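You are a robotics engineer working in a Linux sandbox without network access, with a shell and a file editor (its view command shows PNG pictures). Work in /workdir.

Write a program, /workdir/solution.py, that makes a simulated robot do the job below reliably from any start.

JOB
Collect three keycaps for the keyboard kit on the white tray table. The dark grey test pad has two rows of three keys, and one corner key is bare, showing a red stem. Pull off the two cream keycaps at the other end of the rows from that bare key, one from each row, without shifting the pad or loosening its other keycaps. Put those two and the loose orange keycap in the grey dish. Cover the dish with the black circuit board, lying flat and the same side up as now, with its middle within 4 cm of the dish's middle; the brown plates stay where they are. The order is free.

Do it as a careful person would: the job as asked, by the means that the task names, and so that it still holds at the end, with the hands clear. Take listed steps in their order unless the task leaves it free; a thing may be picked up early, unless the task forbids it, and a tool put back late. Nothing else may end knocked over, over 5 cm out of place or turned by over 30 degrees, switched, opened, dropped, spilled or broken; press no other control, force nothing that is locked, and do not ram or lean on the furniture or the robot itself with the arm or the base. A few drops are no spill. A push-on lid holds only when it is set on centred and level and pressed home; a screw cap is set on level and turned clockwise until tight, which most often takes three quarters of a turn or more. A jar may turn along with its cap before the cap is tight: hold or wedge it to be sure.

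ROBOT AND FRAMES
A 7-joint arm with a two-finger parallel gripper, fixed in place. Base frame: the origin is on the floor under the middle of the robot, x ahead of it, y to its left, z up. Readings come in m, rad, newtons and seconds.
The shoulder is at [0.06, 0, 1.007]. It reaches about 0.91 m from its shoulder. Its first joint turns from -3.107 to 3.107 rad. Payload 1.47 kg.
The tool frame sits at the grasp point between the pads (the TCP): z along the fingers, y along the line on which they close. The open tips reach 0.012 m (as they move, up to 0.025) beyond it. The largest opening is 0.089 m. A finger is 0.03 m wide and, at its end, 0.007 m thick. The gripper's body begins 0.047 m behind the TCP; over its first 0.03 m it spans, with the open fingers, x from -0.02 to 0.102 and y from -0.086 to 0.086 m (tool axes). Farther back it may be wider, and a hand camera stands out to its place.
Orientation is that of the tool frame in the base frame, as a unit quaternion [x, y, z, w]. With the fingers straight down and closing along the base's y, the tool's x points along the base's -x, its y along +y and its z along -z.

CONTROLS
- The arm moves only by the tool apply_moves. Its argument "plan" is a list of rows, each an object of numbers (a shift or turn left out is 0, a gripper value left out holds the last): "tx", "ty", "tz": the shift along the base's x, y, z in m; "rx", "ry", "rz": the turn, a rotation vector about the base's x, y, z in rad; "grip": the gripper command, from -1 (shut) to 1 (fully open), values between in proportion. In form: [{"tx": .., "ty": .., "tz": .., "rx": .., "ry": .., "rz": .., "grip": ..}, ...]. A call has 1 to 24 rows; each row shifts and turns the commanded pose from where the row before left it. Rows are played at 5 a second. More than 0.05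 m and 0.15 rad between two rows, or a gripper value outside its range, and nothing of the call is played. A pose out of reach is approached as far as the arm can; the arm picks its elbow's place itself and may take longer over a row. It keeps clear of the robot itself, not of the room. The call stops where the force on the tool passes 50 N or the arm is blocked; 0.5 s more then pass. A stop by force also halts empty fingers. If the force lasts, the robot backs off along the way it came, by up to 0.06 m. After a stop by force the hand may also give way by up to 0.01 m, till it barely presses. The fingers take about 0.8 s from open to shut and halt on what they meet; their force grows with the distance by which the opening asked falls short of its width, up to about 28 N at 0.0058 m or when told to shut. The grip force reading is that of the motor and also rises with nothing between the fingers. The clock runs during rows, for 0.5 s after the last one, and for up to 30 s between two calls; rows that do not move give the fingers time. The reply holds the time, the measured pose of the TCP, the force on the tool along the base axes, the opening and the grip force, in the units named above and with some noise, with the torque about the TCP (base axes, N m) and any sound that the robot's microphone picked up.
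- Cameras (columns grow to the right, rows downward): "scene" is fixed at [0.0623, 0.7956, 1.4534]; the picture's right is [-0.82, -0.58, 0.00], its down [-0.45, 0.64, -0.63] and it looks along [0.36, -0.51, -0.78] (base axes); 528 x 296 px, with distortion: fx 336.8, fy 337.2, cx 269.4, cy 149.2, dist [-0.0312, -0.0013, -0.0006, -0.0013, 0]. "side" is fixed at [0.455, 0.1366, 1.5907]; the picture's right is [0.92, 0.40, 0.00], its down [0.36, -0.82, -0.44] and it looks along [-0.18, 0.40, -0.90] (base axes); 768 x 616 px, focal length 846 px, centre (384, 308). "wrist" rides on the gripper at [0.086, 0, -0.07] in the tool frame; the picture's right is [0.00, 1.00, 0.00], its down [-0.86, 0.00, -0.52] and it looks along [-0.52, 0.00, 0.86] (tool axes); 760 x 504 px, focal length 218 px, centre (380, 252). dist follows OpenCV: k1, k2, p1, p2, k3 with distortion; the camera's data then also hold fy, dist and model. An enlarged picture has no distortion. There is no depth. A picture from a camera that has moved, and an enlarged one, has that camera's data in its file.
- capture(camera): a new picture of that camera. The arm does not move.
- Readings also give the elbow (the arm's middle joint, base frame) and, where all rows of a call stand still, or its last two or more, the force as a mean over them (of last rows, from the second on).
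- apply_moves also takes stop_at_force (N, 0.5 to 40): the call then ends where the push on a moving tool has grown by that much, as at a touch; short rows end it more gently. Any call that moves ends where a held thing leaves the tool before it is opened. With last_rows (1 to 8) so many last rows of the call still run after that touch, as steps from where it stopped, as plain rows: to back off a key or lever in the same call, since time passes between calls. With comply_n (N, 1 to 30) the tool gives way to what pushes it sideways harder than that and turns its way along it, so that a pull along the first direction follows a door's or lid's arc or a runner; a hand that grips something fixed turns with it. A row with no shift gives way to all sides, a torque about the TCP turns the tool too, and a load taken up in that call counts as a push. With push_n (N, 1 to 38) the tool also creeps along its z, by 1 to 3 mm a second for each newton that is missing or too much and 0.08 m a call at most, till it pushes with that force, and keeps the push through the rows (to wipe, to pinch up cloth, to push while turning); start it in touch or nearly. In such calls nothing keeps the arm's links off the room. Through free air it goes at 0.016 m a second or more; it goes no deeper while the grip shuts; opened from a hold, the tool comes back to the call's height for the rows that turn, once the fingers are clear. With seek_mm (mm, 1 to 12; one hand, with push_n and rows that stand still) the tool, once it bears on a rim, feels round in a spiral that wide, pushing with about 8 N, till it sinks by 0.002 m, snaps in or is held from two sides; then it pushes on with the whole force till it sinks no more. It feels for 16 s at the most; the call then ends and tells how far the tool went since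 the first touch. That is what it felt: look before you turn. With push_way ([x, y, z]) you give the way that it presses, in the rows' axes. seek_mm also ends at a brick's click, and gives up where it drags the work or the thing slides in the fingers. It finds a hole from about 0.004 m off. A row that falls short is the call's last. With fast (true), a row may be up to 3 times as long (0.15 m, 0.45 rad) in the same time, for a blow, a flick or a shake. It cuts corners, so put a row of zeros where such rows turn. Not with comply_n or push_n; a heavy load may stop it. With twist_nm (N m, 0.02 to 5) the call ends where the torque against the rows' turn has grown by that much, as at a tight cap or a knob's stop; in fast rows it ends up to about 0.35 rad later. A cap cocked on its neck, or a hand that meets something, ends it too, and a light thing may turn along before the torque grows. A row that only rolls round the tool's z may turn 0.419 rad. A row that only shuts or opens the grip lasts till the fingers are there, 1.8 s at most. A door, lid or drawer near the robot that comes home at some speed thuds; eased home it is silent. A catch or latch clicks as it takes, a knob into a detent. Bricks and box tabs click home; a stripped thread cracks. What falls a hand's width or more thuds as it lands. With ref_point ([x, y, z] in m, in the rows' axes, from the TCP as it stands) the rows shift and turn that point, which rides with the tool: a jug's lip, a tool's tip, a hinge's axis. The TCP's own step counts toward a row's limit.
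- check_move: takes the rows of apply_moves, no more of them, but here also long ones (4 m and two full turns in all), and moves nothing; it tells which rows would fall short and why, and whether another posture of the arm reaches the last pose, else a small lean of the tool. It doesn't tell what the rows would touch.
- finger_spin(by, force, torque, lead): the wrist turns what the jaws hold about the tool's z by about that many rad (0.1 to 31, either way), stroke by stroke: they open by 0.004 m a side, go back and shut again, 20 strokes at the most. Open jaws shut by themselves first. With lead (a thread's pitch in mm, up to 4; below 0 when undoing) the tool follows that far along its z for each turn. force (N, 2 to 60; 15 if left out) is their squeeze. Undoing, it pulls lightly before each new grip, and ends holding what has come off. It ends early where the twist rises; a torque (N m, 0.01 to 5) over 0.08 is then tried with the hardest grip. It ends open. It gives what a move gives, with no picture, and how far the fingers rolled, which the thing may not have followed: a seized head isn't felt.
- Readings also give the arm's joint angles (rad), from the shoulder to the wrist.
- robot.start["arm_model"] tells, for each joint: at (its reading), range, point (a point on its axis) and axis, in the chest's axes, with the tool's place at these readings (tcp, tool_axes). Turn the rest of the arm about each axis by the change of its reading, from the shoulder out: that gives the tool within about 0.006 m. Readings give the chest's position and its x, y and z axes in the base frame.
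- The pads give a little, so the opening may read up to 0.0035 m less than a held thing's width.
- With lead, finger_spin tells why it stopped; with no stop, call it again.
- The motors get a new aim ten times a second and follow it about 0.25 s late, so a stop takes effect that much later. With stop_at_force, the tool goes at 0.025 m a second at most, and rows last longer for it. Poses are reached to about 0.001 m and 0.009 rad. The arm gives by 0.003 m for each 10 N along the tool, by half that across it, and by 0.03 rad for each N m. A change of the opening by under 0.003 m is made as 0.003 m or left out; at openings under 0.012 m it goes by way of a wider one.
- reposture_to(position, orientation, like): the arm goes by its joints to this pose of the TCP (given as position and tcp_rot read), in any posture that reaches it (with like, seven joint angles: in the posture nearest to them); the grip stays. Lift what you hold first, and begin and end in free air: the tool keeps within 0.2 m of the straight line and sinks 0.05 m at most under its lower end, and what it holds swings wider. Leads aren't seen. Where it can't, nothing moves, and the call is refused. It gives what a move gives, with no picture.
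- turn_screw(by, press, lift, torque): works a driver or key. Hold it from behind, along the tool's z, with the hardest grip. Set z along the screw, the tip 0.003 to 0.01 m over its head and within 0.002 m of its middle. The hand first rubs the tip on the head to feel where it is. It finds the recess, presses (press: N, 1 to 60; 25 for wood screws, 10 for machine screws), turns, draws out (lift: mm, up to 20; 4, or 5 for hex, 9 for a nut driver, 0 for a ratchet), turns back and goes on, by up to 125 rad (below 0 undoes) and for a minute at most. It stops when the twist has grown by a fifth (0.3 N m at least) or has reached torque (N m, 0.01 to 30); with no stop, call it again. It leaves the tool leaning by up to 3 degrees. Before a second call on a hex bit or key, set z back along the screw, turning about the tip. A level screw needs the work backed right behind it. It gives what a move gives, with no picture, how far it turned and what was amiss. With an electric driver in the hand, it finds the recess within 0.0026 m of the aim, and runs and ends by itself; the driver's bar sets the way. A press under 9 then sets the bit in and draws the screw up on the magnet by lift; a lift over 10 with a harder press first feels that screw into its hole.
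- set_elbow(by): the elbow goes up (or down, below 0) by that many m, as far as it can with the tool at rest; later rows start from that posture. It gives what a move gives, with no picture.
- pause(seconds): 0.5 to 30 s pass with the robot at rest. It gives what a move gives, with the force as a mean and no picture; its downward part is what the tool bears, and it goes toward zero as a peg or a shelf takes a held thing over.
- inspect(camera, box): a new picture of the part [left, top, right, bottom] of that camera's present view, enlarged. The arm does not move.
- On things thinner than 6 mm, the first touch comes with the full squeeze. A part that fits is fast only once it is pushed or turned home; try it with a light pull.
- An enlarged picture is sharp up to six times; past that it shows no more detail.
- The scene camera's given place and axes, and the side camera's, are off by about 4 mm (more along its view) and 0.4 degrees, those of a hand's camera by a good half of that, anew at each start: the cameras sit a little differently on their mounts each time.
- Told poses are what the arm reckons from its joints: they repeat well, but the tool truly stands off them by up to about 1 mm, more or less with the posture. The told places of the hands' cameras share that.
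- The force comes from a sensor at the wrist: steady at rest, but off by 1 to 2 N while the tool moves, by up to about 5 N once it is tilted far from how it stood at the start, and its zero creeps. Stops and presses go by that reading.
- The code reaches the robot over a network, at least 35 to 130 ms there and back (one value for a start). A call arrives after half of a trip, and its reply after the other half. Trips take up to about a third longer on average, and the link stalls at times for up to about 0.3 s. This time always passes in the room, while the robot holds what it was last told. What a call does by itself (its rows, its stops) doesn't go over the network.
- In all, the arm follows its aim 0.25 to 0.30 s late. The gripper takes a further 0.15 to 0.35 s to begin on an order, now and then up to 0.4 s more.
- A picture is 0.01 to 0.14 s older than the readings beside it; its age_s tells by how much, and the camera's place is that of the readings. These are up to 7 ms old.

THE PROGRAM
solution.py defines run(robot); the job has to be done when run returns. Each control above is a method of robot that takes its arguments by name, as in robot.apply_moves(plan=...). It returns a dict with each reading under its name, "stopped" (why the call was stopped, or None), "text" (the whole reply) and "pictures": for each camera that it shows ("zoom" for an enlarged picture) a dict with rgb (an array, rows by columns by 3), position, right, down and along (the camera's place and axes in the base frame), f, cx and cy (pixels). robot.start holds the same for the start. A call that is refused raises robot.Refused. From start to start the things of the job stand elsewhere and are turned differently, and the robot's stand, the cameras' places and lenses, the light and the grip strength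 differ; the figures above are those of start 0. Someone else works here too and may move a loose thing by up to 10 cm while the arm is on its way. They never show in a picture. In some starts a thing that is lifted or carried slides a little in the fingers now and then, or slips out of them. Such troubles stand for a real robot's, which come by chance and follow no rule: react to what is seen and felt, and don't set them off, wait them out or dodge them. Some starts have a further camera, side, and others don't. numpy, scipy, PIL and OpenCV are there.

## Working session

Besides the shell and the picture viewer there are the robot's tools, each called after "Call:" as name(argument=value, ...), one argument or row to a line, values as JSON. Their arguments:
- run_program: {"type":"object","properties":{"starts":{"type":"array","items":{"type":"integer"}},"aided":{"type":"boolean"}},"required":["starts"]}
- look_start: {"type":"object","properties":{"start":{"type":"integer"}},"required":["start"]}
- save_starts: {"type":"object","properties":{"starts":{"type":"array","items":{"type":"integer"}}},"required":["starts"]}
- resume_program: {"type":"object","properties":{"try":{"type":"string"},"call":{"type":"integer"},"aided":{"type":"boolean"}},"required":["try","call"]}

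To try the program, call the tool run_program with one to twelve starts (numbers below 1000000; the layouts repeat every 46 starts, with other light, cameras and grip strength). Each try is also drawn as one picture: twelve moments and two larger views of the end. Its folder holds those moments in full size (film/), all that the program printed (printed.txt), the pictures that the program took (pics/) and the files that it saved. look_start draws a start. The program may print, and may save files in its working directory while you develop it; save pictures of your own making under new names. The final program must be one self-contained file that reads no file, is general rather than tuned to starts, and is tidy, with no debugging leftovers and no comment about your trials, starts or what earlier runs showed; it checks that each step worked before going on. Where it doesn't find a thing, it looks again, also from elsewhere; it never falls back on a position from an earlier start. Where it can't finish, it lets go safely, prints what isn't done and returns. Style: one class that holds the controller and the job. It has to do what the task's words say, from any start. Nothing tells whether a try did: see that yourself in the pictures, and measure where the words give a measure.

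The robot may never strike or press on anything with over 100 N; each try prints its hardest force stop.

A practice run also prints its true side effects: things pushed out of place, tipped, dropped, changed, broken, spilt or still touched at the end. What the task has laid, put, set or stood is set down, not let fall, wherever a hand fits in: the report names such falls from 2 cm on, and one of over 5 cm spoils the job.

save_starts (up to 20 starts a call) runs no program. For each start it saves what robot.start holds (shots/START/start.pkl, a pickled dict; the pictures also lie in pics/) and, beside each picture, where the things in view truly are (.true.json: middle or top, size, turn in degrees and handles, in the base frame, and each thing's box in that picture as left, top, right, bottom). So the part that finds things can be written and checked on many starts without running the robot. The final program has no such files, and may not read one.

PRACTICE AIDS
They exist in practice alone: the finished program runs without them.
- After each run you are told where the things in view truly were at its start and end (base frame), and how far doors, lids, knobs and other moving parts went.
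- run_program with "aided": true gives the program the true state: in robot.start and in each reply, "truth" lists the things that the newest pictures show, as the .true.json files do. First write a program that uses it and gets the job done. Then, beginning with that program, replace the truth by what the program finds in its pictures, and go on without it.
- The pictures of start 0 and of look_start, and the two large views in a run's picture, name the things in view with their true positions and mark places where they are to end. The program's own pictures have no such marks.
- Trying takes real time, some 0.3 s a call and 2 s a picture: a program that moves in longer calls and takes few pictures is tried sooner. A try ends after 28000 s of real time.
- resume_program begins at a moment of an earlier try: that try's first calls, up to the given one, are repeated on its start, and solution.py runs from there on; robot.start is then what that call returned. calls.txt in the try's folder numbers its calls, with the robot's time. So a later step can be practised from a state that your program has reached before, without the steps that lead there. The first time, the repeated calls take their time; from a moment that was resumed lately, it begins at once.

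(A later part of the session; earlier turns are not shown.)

```bash
cd /workdir; sed -n 720,1130p dev/sol.py
```

```text
                if ground.min() > 0.6 * ground.max() and ground.mean() > 0.45 * light and seen[blot].all():
                    digits.append(np.average(places[blot], 0, np.maximum(ink[blot] - 0.08, 0)))
        keys = np.vstack([END_KEYS, OTHER_KEYS])
        offsets = ((np.reshape(digits, (-1, 3)) - self.pad[0]) @ self.pad[1])[:, None, :2] - keys
        pairs = max((np.argwhere(np.linalg.norm(offsets - shift, axis=2) < 0.003)
                     for shift in offsets.reshape(-1, 2) if np.linalg.norm(shift) < KEY_PITCH / 2),
                    key=len, default=np.zeros((0, 2), int))
        if not self.pad_is_whole:
            pairs = pairs[pairs[:, 1] >= len(END_KEYS)]
        return self.project(view, np.reshape(digits, (-1, 3))[pairs[:, 0]]), keys[pairs[:, 1]]

    def fit_pad(self, sightings):
        """Fit the pad's pose together with the wrist camera's true place on its mount.

        Returns the usual misfit of the digits, the pose and the change to the camera.
        """
        def moved(change):
            return self.pad[0] + change[6:9], Rotation.from_rotvec(change[9:]).as_matrix() @ self.pad[1]

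        def misfit(change):
            gaps = [self.onto_plane(self.corrected(view, change[:6]), pixels, moved(change)) - keys
                    for view, pixels, keys in sightings]
            return np.r_[np.vstack(gaps).ravel() / 0.0002,
                         (self.camera_fix + change[:6]) / ([0.002] * 3 + [0.004] * 3)]

        fit = least_squares(misfit, np.zeros(12), x_scale=0.001)
        fit = least_squares(misfit, fit.x, x_scale=0.001, loss="cauchy", f_scale=1.5)
        return 0.0002 * np.median(np.abs(fit.fun[:-6])), moved(fit.x), fit.x[:6]

    def measure_pad(self):
        """Look at the keys from three sides; this also calibrates the wrist camera."""
        self.pad = self.spot_pad(self.view_from_above(self.pad[0], 0.12, 0.1, self.pad[1])) or self.pad
        middle, yaw = self.pad[0], self.yaw_of(self.pad[1])
        side = min((1, -1), key=lambda side: self.wrist_turn(middle, yaw)[1]
                   + 9 * self.crosses_stop(middle, yaw, side * np.pi))
        sightings = []
        for turn, height in ((0, 0.12), (0, 0.06), (np.pi / 2, 0.06), (np.pi, 0.06)):
            self.travel(self.within_reach(middle + height * UP), self.tool(self.yawed(yaw + side * turn)))
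            view = self.look(middle, 0.05)
            pixels, keys = self.find_legends(view)
            if len(keys) >= 3:
                sightings.append((view, pixels, keys))
        if len(sightings) < 3:
            return False
        misfit, pose, change = self.fit_pad(sightings)
        if misfit > 0.0004:
            return False
        self.camera_fix = self.camera_fix + change
        # No picture tells how high the camera sits on the hand, but a touch of the case does.
        error = self.feel_height(pose[0] + pose[1] @ (-0.012, 0.034, -KEY_HEIGHT), pose[1], 0.014)
        self.pad = pose[0] + error * UP, pose[1]
        self.camera_fix[:3] -= error * self.mount[1][2]
        return True

    def crosses_stop(self, position, heading, turn):
        """Whether the last joint would meet its stop in a turn that starts at a heading."""
        joint = self.wrap(np.arctan2(*(position - self.shoulder())[1::-1]) - heading - np.pi)
        return abs(joint - turn) > np.pi

    def track_pad(self, view, least):
        """Follow a small shift of the pad in a close view. Returns whether it is still there."""
        pixels, keys = self.find_legends(view)
        if len(keys) < least:
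            return False
        shifts = self.onto_plane(view, pixels, self.pad) - keys
        shift = np.median(shifts, axis=0)
        if np.linalg.norm(shift) > 0.005 or np.median(np.linalg.norm(shifts - shift, axis=1)) > 0.0008:
            return False
        self.pad = self.pad[0] + self.pad[1] @ self.lifted(shift), self.pad[1]
        return True

    def find_pad(self):
        """Find and measure the pad. Returns a close view of its keys, or None."""
        known = self.pad
        if known:
            view = self.view_from_above(known[0], 0.08, 0.05, known[1])
            if self.track_pad(view, 3):
                return view
        for wide in self.surveys():
            self.pad = self.spot_pad(wide)
            if self.pad and self.measure_pad():
                view = self.view_from_above(self.pad[0], 0.08, 0.05, self.pad[1])
                self.stem_area = self.red_area(view, BARE_KEY)
                if self.stem_area > 5e-6:
                    return view
        self.pad = known
        return None

    def red_area(self, view, key):
        image, _ = self.sample(view, self.grid(self.pad_point(key, -0.006), 0.007, 0.0005, self.pad[1]))
        return (self.redness(image) > 0.35).sum() * 0.0005 ** 2

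    def capped_ends(self, view):
        """The end keys whose red stems do not show."""
        return [key for key in END_KEYS if self.red_area(view, key) < 0.3 * self.stem_area]

    def pad_point(self, key, height=0.0):
        return self.pad[0] + self.pad[1] @ self.lifted(key, height)

    def lower_to_keys(self, key, offset, axes, opening):
        """Bring the open fingertips to just short of a place by a key, correcting by the digits.

        Returns that place, or None if the way was not free.
        """
        def short_of(distance):
            return self.pad_point(key) + offset + (distance + self.tip_reach(opening)) * axes[:, 2]

        axes = min((axes, axes @ self.yawed(np.pi)), key=lambda choice: (
            self.wrist_turn(self.pad[0], self.yaw_of(choice))[1] + 5 * (choice[:, 0] @ self.pad[1][:, 0] > 0)))
        depth = -offset @ axes[:, 2]
        self.set_opening(opening)
        if (self.move(short_of(depth + 0.02), self.tool(axes), 0.02, 0.0015)
                and self.track_pad(self.look(self.pad[0], 0.045), 1)
                and self.move(short_of(depth + 0.005), self.tool(axes), 0.008, 0.0007, guarded=True)):
            self.free_force = self.force()
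            return self.pad_point(key) + offset
        return None

    def back_off(self):
        self.move(self.position - 0.025 * self.rotation.apply(UP), step=0.008)

    def loosen_caps(self):
        """Spring the end caps from their stems and leave them resting there.

        The pad is lighter than a straight pull. A squeeze across both rows puts no load on it, and
        the fingers then lever the caps past their catch while their heels hold the case down.
        """
        along, across, normal = self.pad[1].T
        offset = -0.008 * along - KEY_HEIGHT * normal
        if self.make_room(self.pad_point(END_KEYS.mean(0)) + offset + self.finger_prints(0.043) @ self.pad[1].T, 0.003):
            return
        spot = self.lower_to_keys(END_KEYS.mean(0), offset, self.pad[1], 0.043)
        if spot is not None and self.touch_down(spot, normal, 0.003) < 0.003:
            self.pad_is_whole = False
            self.set_opening(0.027)
            heel = self.tips - FINGER_WIDTH / 2 * along
            self.play([self.row(-0.0013 * normal)] * 3)
            self.pivot(heel, -np.radians(3.5) * across, np.zeros(3), 3)
            self.set_opening(0.043)
        self.back_off()

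    def leaning_axes(self, key, lean):
        """The pad's axes, tipped away from the other row."""
        return Rotation.from_rotvec(-np.sign(key[1]) * lean * self.pad[1][:, 0]).as_matrix() @ self.pad[1]

    def choose_key(self, failed):
        """The end key that a leaning hand gets at best."""
        def cost(key):
            top, axes = self.pad_point(key), self.leaning_axes(key, LEAN)
            finger = top + np.array([(x, 0.022 * np.sign(key[1]), 0) for x in (0.008, -0.022)]) @ self.pad[1].T
            return (1000 * max(self.overreach(top + 0.05 * axes[:, 2], -axes[:, 2]), 0)
                    + 300 * max(0.004 - self.box_distance(finger, self.dish, DISH_HALF).min(), 0)
                    + sum(0.8 for old in failed if (old == key).all()) + 0.5 * (key[1] < 0))

        return min(self.capped, key=cost)

    def pinch_cap(self, key, crowded):
        """Pinch a cap that rests on its stem. Returns whether it is held.

        Beside the other cap the hand has to lean, so that one finger gets past the top edge while
        the other, standing on the case, gets below the skirt.
        """
        along, _, normal = self.pad[1].T
        lean, opening = LEAN * crowded, 0.023
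        axes = self.leaning_axes(key, lean)
        offset = LOOSE_RISE * normal - 0.008 * along
        if crowded:
            middle = (CAP_WIDTH - CAP_TOP_WIDTH) / 4 * np.cos(lean) + CAP_HEIGHT / 2 * np.sin(lean)
            depth = (KEY_HEIGHT + LOOSE_RISE - (middle + opening / 2 + FINGER_THICKNESS) * np.sin(lean)) / np.cos(lean)
            offset += np.sign(key[1]) * (middle - 0.0004) * axes[:, 1] - depth * axes[:, 2]
        else:
            offset -= 0.007 * normal
        spot = self.lower_to_keys(key, offset, axes, opening)
        if spot is None:
            return False
        if crowded:
            if not -0.004 < self.touch_down(spot, axes[:, 2]) < 0.003:
                return False
            self.play([self.row(-0.0008 * axes[:, 2])])
        elif self.feel(-normal, (self.tips - spot) @ normal, 0.001):
            return False
        self.set_opening(0.011)
        return 0.0135 < self.opening < 0.0205

    def draw_cap_off(self):
        """Lift the pinched cap along its stem. Returns whether it hangs free of the pad."""
        normal, start = self.pad[1][:, 2], self.position
        for rise in (0.003, 0.003):
            self.play([self.row(rise / 2 * normal)] * 2)
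            if not self.holding:
                return False
            if (self.force() - self.free_force) @ normal < -0.9:
                self.move(start, step=0.002, tolerance=0.001)
                self.loose_caps = min(self.loose_caps, 1)
                return False
        return True

    def pull_cap(self, key, crowded):
        """Take a loosened cap. Returns whether it hangs in the upright hand, clear of the keys."""
        if not (self.pinch_cap(key, crowded) and self.draw_cap_off()):
            if self.holding:
                self.set_opening(0.023)
            self.back_off()
            return False
        self.move(self.position + (self.carry_height() - self.tips[2]) * UP - 0.012 * self.pad[1][:, 0], step=0.005)
        if self.holding:
            self.move(self.lifted(self.tips, self.carry_height() + self.tip_reach(self.opening)),
                      self.tool(self.yawed(self.heading)), step=0.02)
        return self.holding

    def carry_height(self):
        """A height for the fingertips that lets a held cap just clear the keys."""
        if self.pad is None:
            return self.level + PAD_HEIGHT + KEY_HEIGHT + 0.011
        corners = self.pad[0] + self.lifted(self.rounded_box(KEYS_HALF, 0)) @ self.pad[1].T
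        return corners[:, 2].max() + 0.011

    # ---------------------------------------------------------------- loose caps

    @staticmethod
    def orangeness(image):
        red, green, blue = np.moveaxis(np.log(image + 8), -1, 0)
        return np.minimum(red - blue, 3.5 * (red - green)) - 2 * np.maximum(red - green - 0.85, 0)

    def pad_case(self):
        return self.pad[0] + self.pad[1] @ (PAD_MIDDLE - KEY_HEIGHT * UP), self.pad[1]

    def pad_height(self, point, depth):
        """The height over a place of the plane that lies so far under the key tops."""
        middle, axes = self.pad
        return middle[2] - ((point - middle)[:2] @ axes[:2, 2] + depth) / axes[2, 2]

    def floor_at(self, point):
        """The height of whatever a small thing at this place lies on."""
        if self.dish and self.box_distance(point, self.dish, DISH_HALF) < 0:
            return self.level + DISH_FLOOR
        if self.pad and self.box_distance(point, self.pad, KEYS_HALF) < 0:
            return self.pad_height(point, CAP_HEIGHT)
        if self.pad and self.box_distance(point, self.pad_case(), PAD_HALF) < 0:
            return self.pad_height(point, KEY_HEIGHT)
        if self.box_distance(point, self.plates, PLATES_HALF) < -0.004:
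            return self.level + BOARD_HEIGHT
        return self.level

    def obstacles(self, points, dish=True):
        """For each thing on the tray, the distance of some points from it and its height."""
        things = [(-self.box_distance(points, self.tray, TRAY_HALF - TRAY_RIM_WIDTH), TRAY_RIM_HEIGHT),
                  (self.box_distance(points, self.plates, PLATES_HALF), PLATES_HEIGHT)]
        if dish and self.dish:
            wall = np.maximum(self.box_distance(points, self.dish, DISH_HALF + 0.001),
                              -self.box_distance(points, self.dish, DISH_HALF - DISH_WALL))
            things.append((wall, DISH_HEIGHT))
        if self.pad:
            case = np.clip(self.pad_height(points.reshape(-1, 3).mean(0), KEY_HEIGHT) - self.level, 0.012, 0.03)
            things.append((self.box_distance(points, self.pad_case(), PAD_HALF), case))
            for keys, width, height in (([*OTHER_KEYS, *self.capped], CAP_WIDTH, KEY_HEIGHT),
                                        ([BARE_KEY, *END_KEYS], SWITCH_WIDTH, SWITCH_HEIGHT)):
                things += [(self.box_distance(points, (self.pad_point(key), self.pad[1]), width / 2), case + height)
                           for key in keys]
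        return things

    def clearance(self, points, floor, caps=(), dish=True):
        """The distance of points from some caps and from everything that stands higher than a floor."""
        return np.min([np.full(points.shape[:-1], 1.0)]
                      + [np.linalg.norm(points[..., :2] - cap[:2], axis=-1) - 0.012 for cap in caps]
                      + [distance for distance, height in self.obstacles(points, dish)
                         if self.level + height > floor + 0.002], 0)

    def ground(self, points, dish):
        """The height of the highest thing under some points; the dish counts as full of caps."""
        things = self.obstacles(points, dish)
        things.append((self.box_distance(points, self.dish, DISH_HALF), dish * (DISH_FLOOR + CAP_HEIGHT)))
        return self.level + max((height for distance, height in things if distance.min() < 0.002), default=0)

    def finger_prints(self, opening):
        """Points along the edges of both fingertips, in the frame that tool() takes."""
        return np.array([(x, side * y, 0) for x in np.linspace(-0.5, 0.5, 7) * FINGER_WIDTH for side in (1, -1)
                         for y in (opening / 2, opening / 2 + FINGER_THICKNESS)])

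    def spot_orange(self, view):
        """The orange cap's rough place in a wide view, or None."""
        places = self.grid(self.lifted(self.tray[0], self.level + 0.006), 0.25, 0.001)
        image, seen = self.sample(view, places)
        colour = cv2.blur(self.orangeness(image), (7, 7))
        ring = cv2.getStructuringElement(cv2.MORPH_ELLIPSE, (47, 47)).astype(np.float32)
        ring[7:-7, 7:-7] = 0
        scores = cv2.erode(colour, np.ones((5, 5))) - cv2.filter2D(colour, -1, ring / ring.sum())
        scores *= seen & (self.box_distance(places, self.tray, TRAY_HALF) < -0.008)
        return places[np.unravel_index(np.argmax(scores), scores.shape)] if scores.max() > 0.55 else None

    def edge_field(self, view, places):
        """How sharp an edge a view shows at each place, with twice the angle of its normal."""
        image, seen = self.sample(view, places)
        shade = cv2.GaussianBlur(np.log(image + 10), (0, 0), 0.6)
        shade -= cv2.GaussianBlur(shade, (0, 0), 4)
        slope = (cv2.Sobel(shade, -1, 1, 0) + 1j * cv2.Sobel(shade, -1, 0, 1)) / 8
        power = gaussian_filter((np.abs(slope) ** 2).mean(2), 1.0)
        return (seen * gaussian_filter((slope ** 2).mean(2), 1.0) / (power + 0.008 ** 2)).astype(np.complex64)

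    @staticmethod
    def cap_sketch(corners, eye, height):
        """The starts and ends of a cap's visible edges on a level plane, as complex numbers."""
        flat = (eye + (corners - eye) * (height - eye[2]) / (corners[:, 2:] - eye[2]))[:, :2] @ [1, 1j]
        sides = np.diff(flat[CAP_FACES])
        faces = CAP_FACES[(sides[:, 0].conj() * sides[:, 1]).imag > 0].tolist()
        edges = {tuple(sorted((face[k - 1], face[k]))) for face in faces for k in range(4)}
        return flat[np.array(sorted(edges))].T

    def match_caps(self, view, near, half, stride):
        """For each place of a small square, the cap that best fits the edges: score, centre, axes."""
        floor, spacing = self.floor_at(near), 0.0005
        middle = self.lifted(near, floor + 0.006)
        field = self.edge_field(view, self.grid(middle, half + 0.022, spacing))
        shifts = self.grid(np.zeros(3), half, stride).reshape(-1, 3)
        cells = np.round(shifts[:, :2] / spacing).astype(int) @ (1, len(field)) + field.size // 2
        corners = CAP_CORNERS @ CAP_TURNS.transpose(0, 2, 1)
        centres = self.lifted(near) + (floor - corners[..., 2:].min(1)) * UP
        scores = []
        for body in centres[:, None] + corners:
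            start, end = self.cap_sketch(body, view["position"], middle[2]) - middle[:2] @ [1, 1j]
            points = np.round((start + (end - start) * np.linspace(0.15, 0.85, 7)[:, None]) / spacing)
            index = (points.real + len(field) * points.imag).astype(int)
            along = field.take(cells[:, None, None] + index, mode="clip").mean(1)
            fits = -(along * np.exp(-2j * np.angle(end - start))).real
            scores.append(1 - np.sqrt(np.average((1 - fits) ** 2, 1, np.abs(end - start))))
        # A cap that lies flat is likelier than one that leans or stands on its side.
        scores = np.array(scores) - 0.03 * (np.abs(CAP_TURNS[:, 2, 2:]) < 0.99)
        # The board's tabs and the bare switches have edges much like a cap's.
        scores -= 0.08 * ((self.box_distance(near + shifts, self.plates, PLATES_HALF) < 0)
                          | (self.box_distance(near + shifts, self.pad, KEYS_HALF) < 0))
        return [(score, centres[turn] + shift, CAP_TURNS[turn])
                for score, turn, shift in zip(scores.max(0), scores.argmax(0), shifts)]

    def spot_caps(self, view, middle, half, wanted, least=0.6):
        """The caps that a view shows in a square at wanted places, best first."""
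        matches = []
        for tile in self.grid(middle, half - 0.015, 0.03).reshape(-1, 3):
            if wanted(self.grid(tile, 0.015, 0.005)).any():
                matches += self.match_caps(view, tile, 0.015, 0.0015)
        caps = []
        for match in sorted(matches, key=lambda match: -match[0]):
            if match[0] > least and all(
                    np.linalg.norm((match[1] - cap[1])[:2]) > (0.014 if match[0] > 0.65 else 0.021) for cap in caps):
                caps.append(match)
        return [cap for cap in caps if wanted(cap[1])]

    def lies_astray(self, places):
        """Which places are on the tray but neither in the dish nor on a capped key."""
        keys = [self.pad_point(key)[:2] for key in [*OTHER_KEYS, *self.capped]]
        ends = [self.pad_point(key)[:2] for key in [BARE_KEY, *END_KEYS]]
        return ((self.box_distance(places, self.tray, TRAY_HALF) < -0.004)
                & (self.box_distance(places, self.dish, DISH_HALF) > 0.003)
                & (np.linalg.norm(places[..., None, :2] - keys, axis=-1).min(-1) > 0.009)
                & (np.linalg.norm(places[..., None, :2] - ends, axis=-1).min(-1) > 0.0035))

    def measure_cap(self, view, near, half):
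        """The centre and axes of the cap near a place in a close view, or None."""
        for reach, stride in ((half, 0.0015), (0.0015, 0.0005)):
            score, near, axes = max(self.match_caps(view, near, reach, stride), key=lambda match: match[0])
        return (near, axes) if score > 0.62 else None

    def plan_grasp(self, cap, failed):
        """The grasp nearest to square and centred that leaves room for the fingers."""
        centre, turn = cap
        best = (np.inf,)
        for yaw in np.radians(np.arange(0, 360, 5)):
            axes = self.yawed(yaw)
            opening = np.ptp(CAP_CORNERS @ turn.T @ axes[:, 1]) + 0.008
            effort = 0.3 * self.wrist_turn(centre, yaw)[1] + 12 * np.arccos(min(np.abs(axes[:, 1] @ turn).max(), 1))
            for offset in np.arange(-0.01, 0.0101, 0.002):
                place = centre + offset * axes[:, 0]
                prints = place + self.finger_prints(opening) @ axes.T
                room = self.clearance(prints, centre[2] - 0.003, dish=False).min()
                beside_dish = self.box_distance(prints, self.dish, DISH_HALF).min()
                cost = (effort + 400 * abs(offset) + 5000 * max(0.003 - room, 0)
                        + 100 * max(0.01 - min(room, beside_dish), 0) + 8 * (beside_dish < 0.003)
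                        + 5000 * max(self.overreach(place + 0.02 * UP), 0))
                cost += sum(20 for spot, heading in failed if np.linalg.norm((spot - place)[:2]) < 0.005
                            and abs(self.wrap(heading - yaw, np.pi)) < 0.3)
                if cost < best[0]:
                    best = (cost, place, axes, opening)
        return best[1:]

    def pick_cap(self, near, failed):
        """Pick up the loose cap near a place. Returns whether it hangs in the fingers."""
        if self.box_distance(near, self.pad_case(), PAD_HALF) < 0.02 and self.find_pad() is None:
            return False
        view = self.view_from_above(near, 0.07, 0.05, ahead=0.06)
        cap = self.measure_cap(view, near, 0.012)
        if cap is None or not self.lies_astray(cap[0]):
            failed.append((near, np.nan))
            return False
        self.fit_tray(view)
        place, axes, opening = self.plan_grasp(cap, failed)
        if self.make_room(place + self.finger_prints(opening) @ axes.T, 0.003):
            return False
        arrived = self.travel(self.lifted(place, self.carry_height() + 0.03), self.tool(axes))
        again = self.measure_cap(self.look(cap[0], 0.045), cap[0], 0.006)
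        failed.append((place, self.yaw_of(axes)))
        if not arrived or again is None:
            return False
        place = place + axes[:, 1] * ((again[0] - cap[0]) @ axes[:, 1])
        self.set_opening(opening)
        if not self.move(place + (0.018 + self.tip_reach(opening)) * UP, self.tool(axes), 0.01, 0.0007, guarded=True):
            return False
        if self.touch_down(place - CAP_HEIGHT / 2 * UP) > 0.008:
            return False
        self.play([self.row(0.0015 * UP)])
        self.set_opening(max(opening - 0.018, 0.003))
        if not self.holding:
            self.set_opening(opening)
```

```bash
cd /workdir; sed -n 1130,1533p dev/sol.py
```

```text
            self.set_opening(opening)
            return False
        self.move(self.lifted(self.position, self.carry_height() + self.tip_reach(self.opening)), step=0.008)
        return self.holding

    def plan_release(self, opening):
        """A free place in the dish and the tool's axes for letting go there."""
        middle, frame = self.dish
        caps = [cap[0] for cap in self.caps_in_dish()]
        footprint = np.vstack([self.finger_prints(opening), self.finger_prints(0)])
        best = (np.inf,)
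        for quarter in range(4):
            axes = frame @ self.yawed(quarter * np.pi / 2)
            effort = self.wrist_turn(middle, self.yaw_of(axes))[1]
            for spot in self.grid(np.zeros(3), 0.036, 0.003).reshape(-1, 3):
                place = middle + frame @ spot
                room = self.clearance(place + footprint @ axes.T, self.level + DISH_FLOOR, caps).min()
                cost = (effort + 2000 * max(0.009 - room, 0) + 5000 * max(self.overreach(place + 0.03 * UP), 0)
                        - (0 if caps else 60 * np.linalg.norm(spot)))
                if cost < best[0] and self.box_distance(place, self.dish, DISH_HALF) < -0.015:
                    best = (cost, place, axes)
        return best[1:]

    def carry(self, place, axes):
        """Take a held cap to above a place, low unless the pad's cord and plug are in the way."""
        height = self.carry_height()
        if self.pad:
            lead = self.pad[0] + self.pad[1] @ LEAD_MIDDLE, self.pad[1]
            if self.box_distance(np.linspace(self.position, place, 30), lead, LEAD_HALF).min() < 0.015:
                height = max(height, self.level + LEAD_HEIGHT + 0.006)
        height += self.tip_reach(self.opening)
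        self.move(self.lifted(self.position, height), step=0.01)
        return self.holding and self.move(self.lifted(place, height), self.tool(axes), step=0.025)

    def put_in_dish(self):
        """Carry the held cap to the dish and set it down. Returns whether it was still held there."""
        release = self.opening + 0.007
        for _ in range(5):
            arrived = self.carry(*self.plan_release(release))
            if not self.holding:
                return False
            drift = self.track_dish(self.views_of_dish())
            if drift is None:
                self.move(self.position, self.tool(self.yawed(self.heading + np.pi)))
                drift = self.track_dish([self.look()])
            if arrived and drift is not None and drift < 0.006:
                break
        self.touch_down(self.lifted(self.position, self.level + DISH_FLOOR), doubt=0.008)
        if not self.holding:
            return False
        self.set_opening(release)
        self.move(self.position + 0.03 * UP, step=0.01)
        return True

    def tip_cap_over(self, cap, attempt):
        """Push over a cap that stands on its side in the dish, where it would prop up the board."""
        centre, turn = cap
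        others = [other[0] for other in self.caps_in_dish() if np.linalg.norm(other[0] - centre) > 0.001]
        floor, lean = self.level + DISH_FLOOR, np.arctan2(turn[1, 2], turn[0, 2]) - np.pi / 2

        def cost(angle):
            room = self.clearance(centre + 0.012 * self.yawed(lean + angle)[:, 1], floor, others)
            return 500 * max(0.008 - room, 0) + 3 * abs(np.sin(angle)) - (-1) ** attempt * np.cos(angle)

        axes = self.yawed(lean + min(np.radians(np.arange(0, 360, 30)), key=cost))
        sweep = np.vstack([centre + distance * axes[:, 1] + self.finger_prints(0) @ axes.T for distance in (-0.017, -0.002)])
        height = 0.0115 if self.clearance(sweep, floor).min() > 0.001 else DISH_HEIGHT - DISH_FLOOR + 0.001
        start = self.lifted(centre - 0.017 * axes[:, 1], floor + height + self.tip_reach(0))
        if (self.travel(start + 0.012 * UP, self.tool(self.easiest(start, axes)), 0)
                and self.move(start, step=0.002, tolerance=0.0007, guarded=True)):
            self.feel(axes[:, 1], 0.015, 0.002)
        self.move(self.position + 0.03 * UP, step=0.01)

    # ----------------------------------------------------------------- the board

    def measure_board(self):
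        """Measure the board's whole pose from two sides. Returns the last view, or None if unsure."""
        middle, yaw = self.board[0], self.yaw_of(self.board[1])
        axes = self.easiest(middle, self.yawed(yaw))
        views = []
        for side in sorted((1, -1), key=lambda side: side * axes[:, 1] @ (middle - self.position)):
            place = middle + 0.02 * axes[:, 0] + side * 0.04 * axes[:, 1] + 0.12 * UP
            self.travel(self.within_reach(place), self.tool(axes))
            views.append(self.look(middle, 0.135))
        whole, views = views[1], [self.beside_dish(view) for view in views]
        fits = []
        for view in views:
            score, pose = self.spot_board(view, middle, 0.04, 0.002, self.level + np.array([0.006, 0.013, 0.02]),
                                          yaw + np.radians(np.arange(-30, 31, 2)))
            for _ in range(3):
                agreement, pose = self.fit_board(views, pose, may_tilt=True)
            brownness = (np.median(self.orangeness(self.sample(whole, self.grid(pose[0], 0.02, 0.002))[0]))
                         - np.median(self.orangeness(whole["rgb"].astype(np.float32))))
            fits.append((agreement * (score > 0.5 and brownness < 0.25), pose))
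        agreement, pose = max(fits, key=lambda fit: fit[0])
        if agreement < 0.6:
            return None
        self.board = pose
        return whole

    def find_board(self):
        """Measure the board where it was, or else wherever it shows. Returns a view of it, or None."""
        view = self.measure_board()
        for wide in () if view else self.surveys():
            score, pose = self.spot_board(self.beside_dish(wide), self.tray[0], 0.2, 0.003,
                                          self.level + np.array([0.005, 0.018]))
            if score > 0.55:
                self.board = pose
            view = self.measure_board()
            if view:
                break
        return view

    def track_plates(self, view):
        """Follow the plates, which the fingers and the board drag a little."""
        view, (middle, axes) = self.masked(self.beside_dish(view), self.board_body(self.board)), self.plates
        score, pose = self.match_outline(view, PLATES_OUTLINE, self.lifted(middle, self.level + PLATES_HEIGHT), 0.02,
                                         0.001, self.yaw_of(axes) + np.radians(np.arange(-10, 11)), 2, 1, 0.3)
        if score > 0.6:
            self.plates = pose

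    def resting_board(self):
        """The board's pose; if it is nearly level, exactly as it would rest on what is under it."""
        middle, axes = self.board
        heights = self.level + BOARD_THICKNESS + np.array([0, PLATES_HEIGHT, DISH_HEIGHT])
        height = heights[np.argmin(np.abs(heights - middle[2]))]
        if self.tilt_of(axes) < np.radians(2) and abs(height - middle[2]) < 0.002:
            return self.lifted(middle, height), self.yawed(self.yaw_of(axes))
        return middle, axes

    def board_lies_low(self):
        return self.board[0][2] < self.level + BOARD_HEIGHT + 0.002

    @staticmethod
    def finger_gaps(width):
        """How far the open fingers stand off the board's straight edge and its stepped edge."""
        return np.array([0.0034, 0.0094] if width == BOARD_WIDTH else [0.0046, 0.0034])

    def pinch_prints(self, pose, along, width, gaps):
        """Points under the finger at the board's straight edge, and under the one at its stepped edge."""
        middle, axes = pose
        return [middle + np.array([(along + x, edge + side * y, 0) for x in np.linspace(-0.5, 0.5, 5) * FINGER_WIDTH
                                   for y in (gap, gap + FINGER_THICKNESS)]) @ axes.T
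                for side, edge, gap in zip((-1, 1), np.array([0, width]) - BOARD_WIDTH / 2, gaps)]

    def plan_pinch(self, failed):
        """Where to pinch the board, how the hand leans against it, and how deep the fingers can go.

        A finger that only stands beside the board holds the straight edge and the lower steps, but
        it rides over the blunt edge of the highest step.
        """
        middle, axes = pose = self.resting_board()
        sides, low, best = np.array([-1, 1]), self.board_lies_low(), (np.inf,)
        for along, width in BOARD_GRIPS:
            spot = middle + axes @ (along, (width - BOARD_WIDTH) / 2, 0)
            prints = self.pinch_prints(pose, along, width, self.finger_gaps(width))
            grounds = np.array([self.ground(points, dish=not low) for points in prints])
            effort = (abs(along - 0.003) + self.plan_cover(axes, along, width)[0]
                      + 20 * max(self.overreach(spot + 0.04 * UP), 0) + 0.04 * failed.count(width)
                      + 0.1 * (low and self.box_distance(np.vstack(prints), self.dish, DISH_HALF).min() < 0.004))
            for lean in np.radians(np.arange(-12, 13, 2)):
                frame = Rotation.from_rotvec(lean * axes[:, 0]).as_matrix() @ axes
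                lowest = spot[2] + sides * width / 2 * frame[2, 1] + np.minimum(sides * frame[2, 1], 0) * FINGER_THICKNESS
                depth = (lowest - grounds).min()
                holds = np.minimum(depth - sides * width / 2 * np.sin(lean), 0.004)
                needed = [0.0015, 0.004 if width == BOARD_WIDTH else 0.0015]
                cost = effort + 0.1 * abs(lean) + 200 * np.maximum(needed - holds, 0).sum() - 20 * holds.max() - 5 * holds.min()
                if cost < best[0]:
                    best = (cost, along, width, lean, depth)
        return best[1:]

    def lift_board(self, along, width, lean, room):
        """Pinch the board by its long edges and lift it. Returns whether it is held."""
        middle, axes = pose = self.resting_board()
        gaps, low = self.finger_gaps(width), self.board_lies_low()
        if low and self.make_room(np.vstack(self.pinch_prints(pose, along, width, gaps)), 0.004):
            return False
        spot, opening = middle + axes @ (along, (width - BOARD_WIDTH) / 2, 0), width + gaps.sum()
        rotation = self.tool(self.easiest(spot, axes))
        if not self.travel(spot + (0.025 + self.tip_reach(0.06)) * axes[:, 2], rotation):
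            return False
        view = self.look()
        agreement, seen = self.fit_board([self.beside_dish(view)], pose)
        if agreement < 0.5 or np.linalg.norm((seen[0] - middle)[:2]) > 0.004:
            return False
        self.track_dish([view])
        if low and width == BOARD_WIDTH and self.tilt_of(axes) < 0.01:
            # The ledge beside the board is too narrow to feel for, so its height is taken from the board.
            self.move(spot + (0.008 + self.tip_reach(0.06)) * UP, rotation, step=0.01)
            error = self.touch_down(spot)
            self.play([self.row(0.004 * UP)])
            if abs(error) > 0.0045:
                return False
            middle, spot = middle + error * UP, spot + error * UP
        rotation = Rotation.from_rotvec(lean * axes[:, 0]) * rotation
        normal = -rotation.apply(UP)
        # The fingertips sink as they shut, and one that meets the ground is meant to bear on it.
        depth = min(room + 0.0036, 0.0052 + width / 2 * abs(lean)) - self.tip_reach(width) + self.tip_reach(opening)
        tips = spot + (gaps[1] - gaps[0]) / 2 * axes[:, 1] - depth * normal
        self.set_opening(opening)
        self.move(tips + (depth + 0.004 + width / 2 * abs(lean) + self.tip_reach(opening)) * normal,
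                  rotation, 0.003, 0.0006, guarded=True)
        if (self.feel(-normal, (self.tips - tips) @ normal, 0.0008)
                and (spot - self.tips) @ normal < min(room, depth) - 0.002):
            return False
        self.set_opening(width - 0.008)
        middle = middle + ((self.tips - spot) @ axes[:, 1]) * axes[:, 1]
        self.grasp = (self.rotation.inv().apply(middle - self.position), self.rotation.inv().as_matrix() @ axes,
                      along, width)
        if self.holds_board():
            rise = max(self.level + DISH_HEIGHT + 0.006 - self.tips[2], 0.006)
            self.play([self.row(rise * part * UP) for part in (0.15, 0.25, 0.3, 0.3)])
        elif self.holding:
            self.set_opening(opening)
        return self.holds_board()

    def holds_board(self):
        return abs(self.opening - self.grasp[3]) < 0.003

    def held_board(self):
        return self.position + self.rotation.apply(self.grasp[0]), self.rotation.as_matrix() @ self.grasp[1]

    def plan_cover(self, axes, along, width):
        """The cost and the pose of the best way to lay a board that is gripped so on the dish."""
        middle, frame = self.dish
        frame = frame @ self.yawed(np.pi * (frame[:, 0] @ axes[:, 0] < 0))
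        points = self.lifted(self.along_outline(BOARD_OUTLINE, 0.01)[0]) @ frame.T
        best = (np.inf,)
        for shift in np.arange(-0.021, 0.022, 0.003):
            place = middle + shift * frame[:, 0] - 0.005 * frame[:, 1]
            room = self.clearance(place + points, self.level + DISH_HEIGHT).min()
            cost = (abs(shift) + 10 * max(0.004 - room, 0)
                    + 20 * max(self.overreach(place + along * frame[:, 0] + 0.025 * UP), 0))
            if width < BOARD_WIDTH:
                prints = np.vstack(self.pinch_prints((place, frame), along, width, (0, 0)))
                cost += 2 * max(0.003 - self.clearance(prints, self.level + DISH_HEIGHT - 0.006).min(), 0)
            if cost < best[0]:
                best = (cost, (place, frame))
        return best

    def carry_board(self, place, frame):
        """Move the held board, level and just above the rim. Returns whether it is still held."""
        height = self.level + DISH_HEIGHT + 0.006 + 0.03 * abs(self.grasp[2]) + self.tip_reach(self.opening)
        self.move(self.lifted(self.position, height),
                  Rotation.from_matrix(self.yawed(self.yaw_of(self.held_board()[1])) @ self.grasp[1].T), step=0.005)
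        if self.holds_board():
            rotation = Rotation.from_matrix(frame @ self.grasp[1].T)
            self.move(self.lifted(place - rotation.apply(self.grasp[0]), height), rotation, step=0.02)
        self.board = self.held_board()
        return self.holds_board()

    def lay_board(self):
        """Set the held board down on the dish; if the dish is not under it, back on the plates."""
        self.board = self.held_board()
        for _ in range(3):
            self.track_dish(self.views_of_dish())
            if not self.carry_board(*self.plan_cover(self.board[1], *self.grasp[2:])[1]):
                return
            if ((self.track_dish([self.look()]) or 0) < 0.012
                    and self.feel(-UP, self.board[0][2] - self.level - DISH_HEIGHT + 0.004, 0.0012)):
                break
        else:
            if self.carry_board(*self.plates):
                self.feel(-UP, self.board[0][2] - self.level, 0.0015)
        self.board = self.held_board()
        if self.holds_board():
            self.set_opening(self.grasp[3] + 0.006)

    def dish_is_covered(self, tolerance):
        middle, axes = self.board
        return (np.linalg.norm((middle - self.dish[0])[:2]) < tolerance and self.tilt_of(axes) < np.radians(5)
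                and abs(middle[2] - self.dish[0][2] - BOARD_THICKNESS) < 0.005)

    # ------------------------------------------------------------------- the job

    def deliver(self, held):
        """Put a held cap in the dish and look at the dish; note where a cap may have got away."""
        if not (held and self.put_in_dish()):
            self.losses.append(self.tips)
        return self.find_dish()

    def collect_cream_caps(self):
        """Take the end caps off the pad. Returns whether both stems are bare."""
        keys_tried, failed, squeezes = [], [], 0
        for _ in range(14):
            view = self.find_pad()
            if view is None:
                return False
            self.capped = self.capped_ends(view)
            if not self.capped:
                return True
            strays = self.losses and self.spot_caps(view, self.pad_point(END_KEYS.mean(0)), 0.03, self.lies_astray)
            if strays and len(failed) < 3:
                self.deliver(self.pick_cap(strays[0][1], failed))
            elif self.loose_caps < 2 and squeezes < 3:
                self.loosen_caps()
                squeezes += 1
            else:
                keys_tried.append(self.choose_key(keys_tried))
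                self.deliver(self.pull_cap(keys_tried[-1], len(self.capped) == 2))
                squeezes = 0
        return False

    def stray_sightings(self):
        """Places outside the dish that may hold a cap: the orange one, then any that got away."""
        for view in self.surveys():
            place = self.spot_orange(view)
            if place is not None:
                if self.lies_astray(place):
                    yield place
                break
        middle, axes = self.tray
        places = [middle + axes @ (x, y, 0) for x in (-0.09, 0.09) for y in (-0.15, 0, 0.15)]
        places.sort(key=lambda place: np.linalg.norm(place - self.dish[0]))
        for near in self.losses[:-3:-1] + places:
            for turn in (0, np.pi):
                view = self.view_from_above(self.lifted(near, self.level), 0.15, 0.12, self.yawed(self.heading + turn))
                yield from (cap[1] for cap in self.spot_caps(view, near, 0.105, self.lies_astray))

    def collect_loose_caps(self):
        """Put every loose cap in the dish. Returns whether it then holds three."""
        failed = []
        for _ in range(10):
            if len(self.in_dish) >= 3:
                return True
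            near = next((place for place in self.stray_sightings() if sum(
                np.linalg.norm((spot - place)[:2]) < 0.015 for spot, _ in failed) < 4), None)
            if near is None or not self.deliver(self.pick_cap(near, failed)):
                return False
        return len(self.in_dish) >= 3

    def settle_caps(self):
        for attempt in range(4):
            standing = [cap for cap in self.caps_in_dish() if abs(cap[1][2, 2]) < 0.8]
            if not standing:
                break
            self.tip_cap_over(standing[0], attempt // 2)
            self.find_dish()

    def cover_dish(self):
        """Lay the board on the dish. Returns whether it is then seen to lie there."""
        failed = []
        for attempt in range(9):
            view = self.find_board()
            if view is None:
                return False
            if attempt:
                low = self.board_lies_low()
                if self.track_dish([view], 0.13 if low else 0.045) is None and low:
                    self.find_dish()
                if self.dish_is_covered(0.025 if attempt < 4 else 0.035):
                    return True
                self.track_plates(view)
            pinch = self.plan_pinch(failed)
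            if self.lift_board(*pinch):
                failed = []
                self.lay_board()
            else:
                failed.append(pinch[1])
            self.move(self.position + 0.025 * UP, step=0.005)
        return False

    def work(self):
        """Do the steps of the job. Returns what is left undone, or None."""
        if not self.find_tray():
            return "the tray with the circuit board was not found"
        if self.find_pad() is None:
            return "the test pad was not found"
        if self.find_board() is None:
            return "the circuit board was not found"
        self.plates = self.board
        self.level = self.board[0][2] + self.feel_height(*self.board) - BOARD_HEIGHT
        if not self.find_dish():
            return "the dish was not found"
        if not self.collect_cream_caps():
            return "the two cream keycaps are not both off the pad"
        if not self.collect_loose_caps():
            return "the dish does not hold all three keycaps"
        self.settle_caps()
        if not self.cover_dish():
            return "the board does not lie flat on the middle of the dish"
        return None

    def withdraw(self):
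        """Set down whatever is still held, and take the hand clear."""
        if self.level is None:
            return
        if self.holding:
            self.feel(-UP, self.tips[2] - self.level, 0.0015)
            self.set_opening(min(self.opening + 0.007, FULL_OPENING))
        self.move(self.within_reach(self.lifted(self.position, max(self.level + 0.2, self.position[2]))))

    def run(self):
        try:
            undone = self.work()
        except self.robot.Refused as refusal:
            undone = f"the robot refused a call ({refusal})"
        finally:
            self.withdraw()
        print(f"Not done: {undone}." if undone else "Done.")


def run(robot):
    KeycapJob(robot).run()
```

```bash
cd /workdir; cat dev/hook.py; cat dev/build.sh; cat dev/lg.sh; cat dev/x8.py; cat dev/ed.py
```

```text
# ======================= practice-only logging =======================
import time as _time, traceback as _tb, pickle as _pickle, base64 as _b64
_STATES = {}
_LOG = open("log.txt", "w")
def _fmt(v):
    if isinstance(v, dict): return "view" if "rgb" in v else str(list(v))
    if isinstance(v, Rotation): return "R(%.0f,tilt %.1f)" % (np.degrees(KeycapJob.yaw_of((v*FINGERS_DOWN.inv()).as_matrix())), np.degrees(KeycapJob.tilt_of((v*FINGERS_DOWN.inv()).as_matrix())))
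    if isinstance(v, np.ndarray):
        if v.shape == (3, 3): return "A(%.1f,tilt %.1f)" % (np.degrees(KeycapJob.yaw_of(v)), np.degrees(KeycapJob.tilt_of(v)))
        return str(np.round(v, 4).tolist()) if v.size < 8 else "arr%s" % (v.shape,)
    if isinstance(v, (tuple, list)): return "(" + ",".join(_fmt(x) for x in v[:8]) + ")"
    if isinstance(v, (float, np.floating)): return "%.4f" % v if abs(v) > 2e-4 or v == 0 else "%.0fe-6" % (v * 1e6)
    return str(v)[:40]
class _Spy:
    WATCH = ("orange keycap", "grey test dish", "black circuit board", "six-key test pad", "keycap one", "keycap four", "keycap two", "keycap five", "brown stepped plate")
    def __init__(s, robot):
        s._r = robot; s.start = dict(robot.start)
        if "wrist" not in (s.start.get("pictures") or {}): s.start["pictures"] = {c: robot.capture(camera=c)["pictures"][c] for c in ("wrist", "scene")}
        s.start.setdefault("chest position", [0, 0, 1.0069])
        s.Refused = robot.Refused; s.n = 0; s.T = {}; s.see(robot.start)
    def see(s, o):
        for t in o.get("truth", []) or []:
            if t["name"] in s.WATCH and "centre" in t and not ("plate" in t["name"] and t["centre"][2] < 0.7425):
                v = (t["centre"], t.get("yaw"), t.get("tilt")); old = s.T.get(t["name"])
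                if old is None or np.abs(np.subtract(old[0], v[0])).max() > 0.0011 or abs((old[2] or 0)-(v[2] or 0)) > 1:
                    print("      TRUTH", t["name"], v, file=_LOG); s.T[t["name"]] = v
    def __getattr__(s, name):
        f = getattr(s._r, name)
        def call(**kw):
            o = f(**kw); s.n += 1
            if "position" in o:
                print("    #%d %s%s t%.0f p%s F%s M%s w%.4f g%.0f j7 %.2f%s%s" % (s.n, name[:5], len(kw.get("plan", [])) or "", o["clock"], o["position"], o.get("mean force", o["ft_force"]), o["wrist_torque"], o["gripper_width"], o["gripper_force"], o["joint angles"][6],
                      " STOP " + o["stopped"][:60] if o["stopped"] else "", "".join(" SOUND %s" % v for k, v in o.items() if "sound" in k or "heard" in k)), file=_LOG, flush=True)
            else: print("    #%d %s %s" % (s.n, name, kw), file=_LOG, flush=True)
            s.see(o); return o
        return call
_STORY = []; _SHORT = dict(loosen_caps="loosen", pull_cap="pull", pick_cap="pick", put_in_dish="put", plan_nudge="nudge", tip_cap_over="tip", lift_board="lift", lay_board="lay", drag_board="drag", measure_pad="pad")
def _trace(name):
    f = getattr(KeycapJob, name)
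    def g(self, *a, **k):
        r = f(self, *a, **k); print("%s -> %s" % (name, _fmt(r if name not in ("track_plates", "measure_board") else self.plates if name == "track_plates" else (r, self.board))), file=_LOG, flush=True)
        _STATES[self.robot.n] = _pickle.dumps({k: v for k, v in self.__dict__.items() if k not in ("robot", "reading")})
        if name in _SHORT: _STORY.append(_SHORT[name] + ("" if r is None else "-" if r is False else "+"))
        return r
    setattr(KeycapJob, name, g)
for _n in """spot_pad red_area fit_pad measure_pad capped_ends track_pad choose_key loosen_caps lower_to_keys pinch_cap draw_cap_off pull_cap spot_orange spot_caps measure_cap plan_grasp pick_cap plan_release
 put_in_dish track_dish touch_down measure_board lift_board lay_board carry_board dish_is_covered find_tray find_dish plan_nudge tip_cap_over carry plan_pinch track_plates dish_shows_under_board""".split():
    if hasattr(KeycapJob, _n): _trace(_n)
def run(robot):
    job = KeycapJob(_Spy(robot))
    if "_STATE" in globals():
        job.robot.n = _STATE[0]; job.__dict__.update(_pickle.loads(_b64.b64decode(_STATE[1])))
    try: globals().get("_main", KeycapJob.run)(job)
    except Exception: print("".join(l for l in _tb.format_exc().splitlines(True) if "solution.py" in l or not l.startswith(" ")))
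    _pickle.dump(_STATES, open("states.pkl", "wb"))
    print(" ".join(_STORY)); print("t=%.0f calls=%d level=%.4f" % (job.reading["clock"], job.robot.n, job.level or 0))
#!/bin/sh
# usage: build.sh [extra.py [run call]]  -> solution.py with logging (and the job's state at that call)
cd /workdir; cat dev/sol.py dev/hook.py $1 > solution.py
[ -n "$2" ] && python3 -c "
import pickle,base64,sys
S=pickle.load(open('runs/$2/states.pkl','rb')); n=max(k for k in S if k<=$3)
print('_STATE=(%d,%r)'%($3,base64.b64encode(S[n])))" >> solution.py
python3 -m py_compile solution.py && echo built
#!/bin/sh
# usage: lg.sh run [from_call to_call]  : compact log
r=/workdir/runs/$1; [ -d $r ] || r=$(ls -d /workdir/runs/$1* | tail -1)
if [ -z "$2" ]; then awk '/^    #/{n=$1; if ($0 ~ /SOUND|left the tool/) {s=$0; sub(/.*(SOUND|STOP)/,"",s); print "   " n " " substr(s,1,50)}; next} /^match_outline|^fit_outline/{next} {print n, $0}' $r/log.txt | cut -c1-170
else awk -v a=$2 -v b=$3 '/^    #/{n=substr($1,2)+0} n>=a && n<=b' $r/log.txt | sed 's/stopped in row/row/; s/the force on the tool changed by as much/touch/' | cut -c1-190; fi
def stand(job, where, yaw, pitch=62):
    c, cyaw, tilt = job.robot.T["orange keycap"]; c = np.array(c)
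    a = job.easiest(c, job.yawed(np.radians(cyaw)), 4)
    rot = job.tool(a) * Rotation.from_rotvec([0, np.radians(-20), 0])
    if rot.apply([1, 0, 0])[2] > 0: rot = job.tool(a) * Rotation.from_rotvec([0, np.radians(20), 0])
    sign = np.sign((job.tool(a).inv() * rot).as_rotvec()[1])
    tips = c + 0.002 * UP
    job.travel(tips + 0.03 * UP - job.tip_reach(0.027) * rot.apply(UP), rot, 0.027)
    job.feel(-UP, 0.03, 0.002); job.play([job.row(0.0015 * UP)]); job.set_opening(0.008)
    job.move(job.position + 0.06 * UP)
    rot = job.tool(job.yawed(np.radians(yaw))) * Rotation.from_rotvec([0, -sign * np.radians(pitch), 0])
    tips = job.dish[0] + job.dish[1] @ where + 0.03 * UP
    job.move(tips - job.tip_reach(0.017) * rot.apply(UP), rot)
    job.feel(-UP, 0.05, 0.002); job.set_opening(0.027); job.move(job.position + 0.05 * UP, step=0.01)
    job.move(job.position + 0.04 * UP, job.tool(job.yawed(job.heading)))
    job.find_dish(); print("stood", job.robot.T["orange keycap"], _fmt(job.caps_in_dish()), "call", job.robot.n)
def _main(job):
    job.find_tray(); job.find_pad(); job.find_board(); job.plates = job.board
    job.level = job.board[0][2] + job.feel_height(*job.board) - BOARD_HEIGHT
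    job.find_dish(); job.look(); print("ready", job.robot.n)
    stand(job, (0.0, 0, 0), -90)
    job.settle_caps(); print("after", job.robot.T["orange keycap"], job.robot.T["grey test dish"], _fmt(job.caps_in_dish()))
class Ed:
    def __init__(e,p='/workdir/dev/sol.py'): e.p=p; e.s=open(p).read()
    def sub(e,a,b,new):
        i=e.s.index(a); j=e.s.index(b,i+1); e.s=e.s[:i]+new+e.s[j:]
    def rep(e,a,new):
        assert e.s.count(a)==1,(a,e.s.count(a)); e.s=e.s.replace(a,new)
    def save(e): open(e.p,'w').write(e.s)
```

```bash
cd /workdir; sh dev/build.sh
```

```text
built
```

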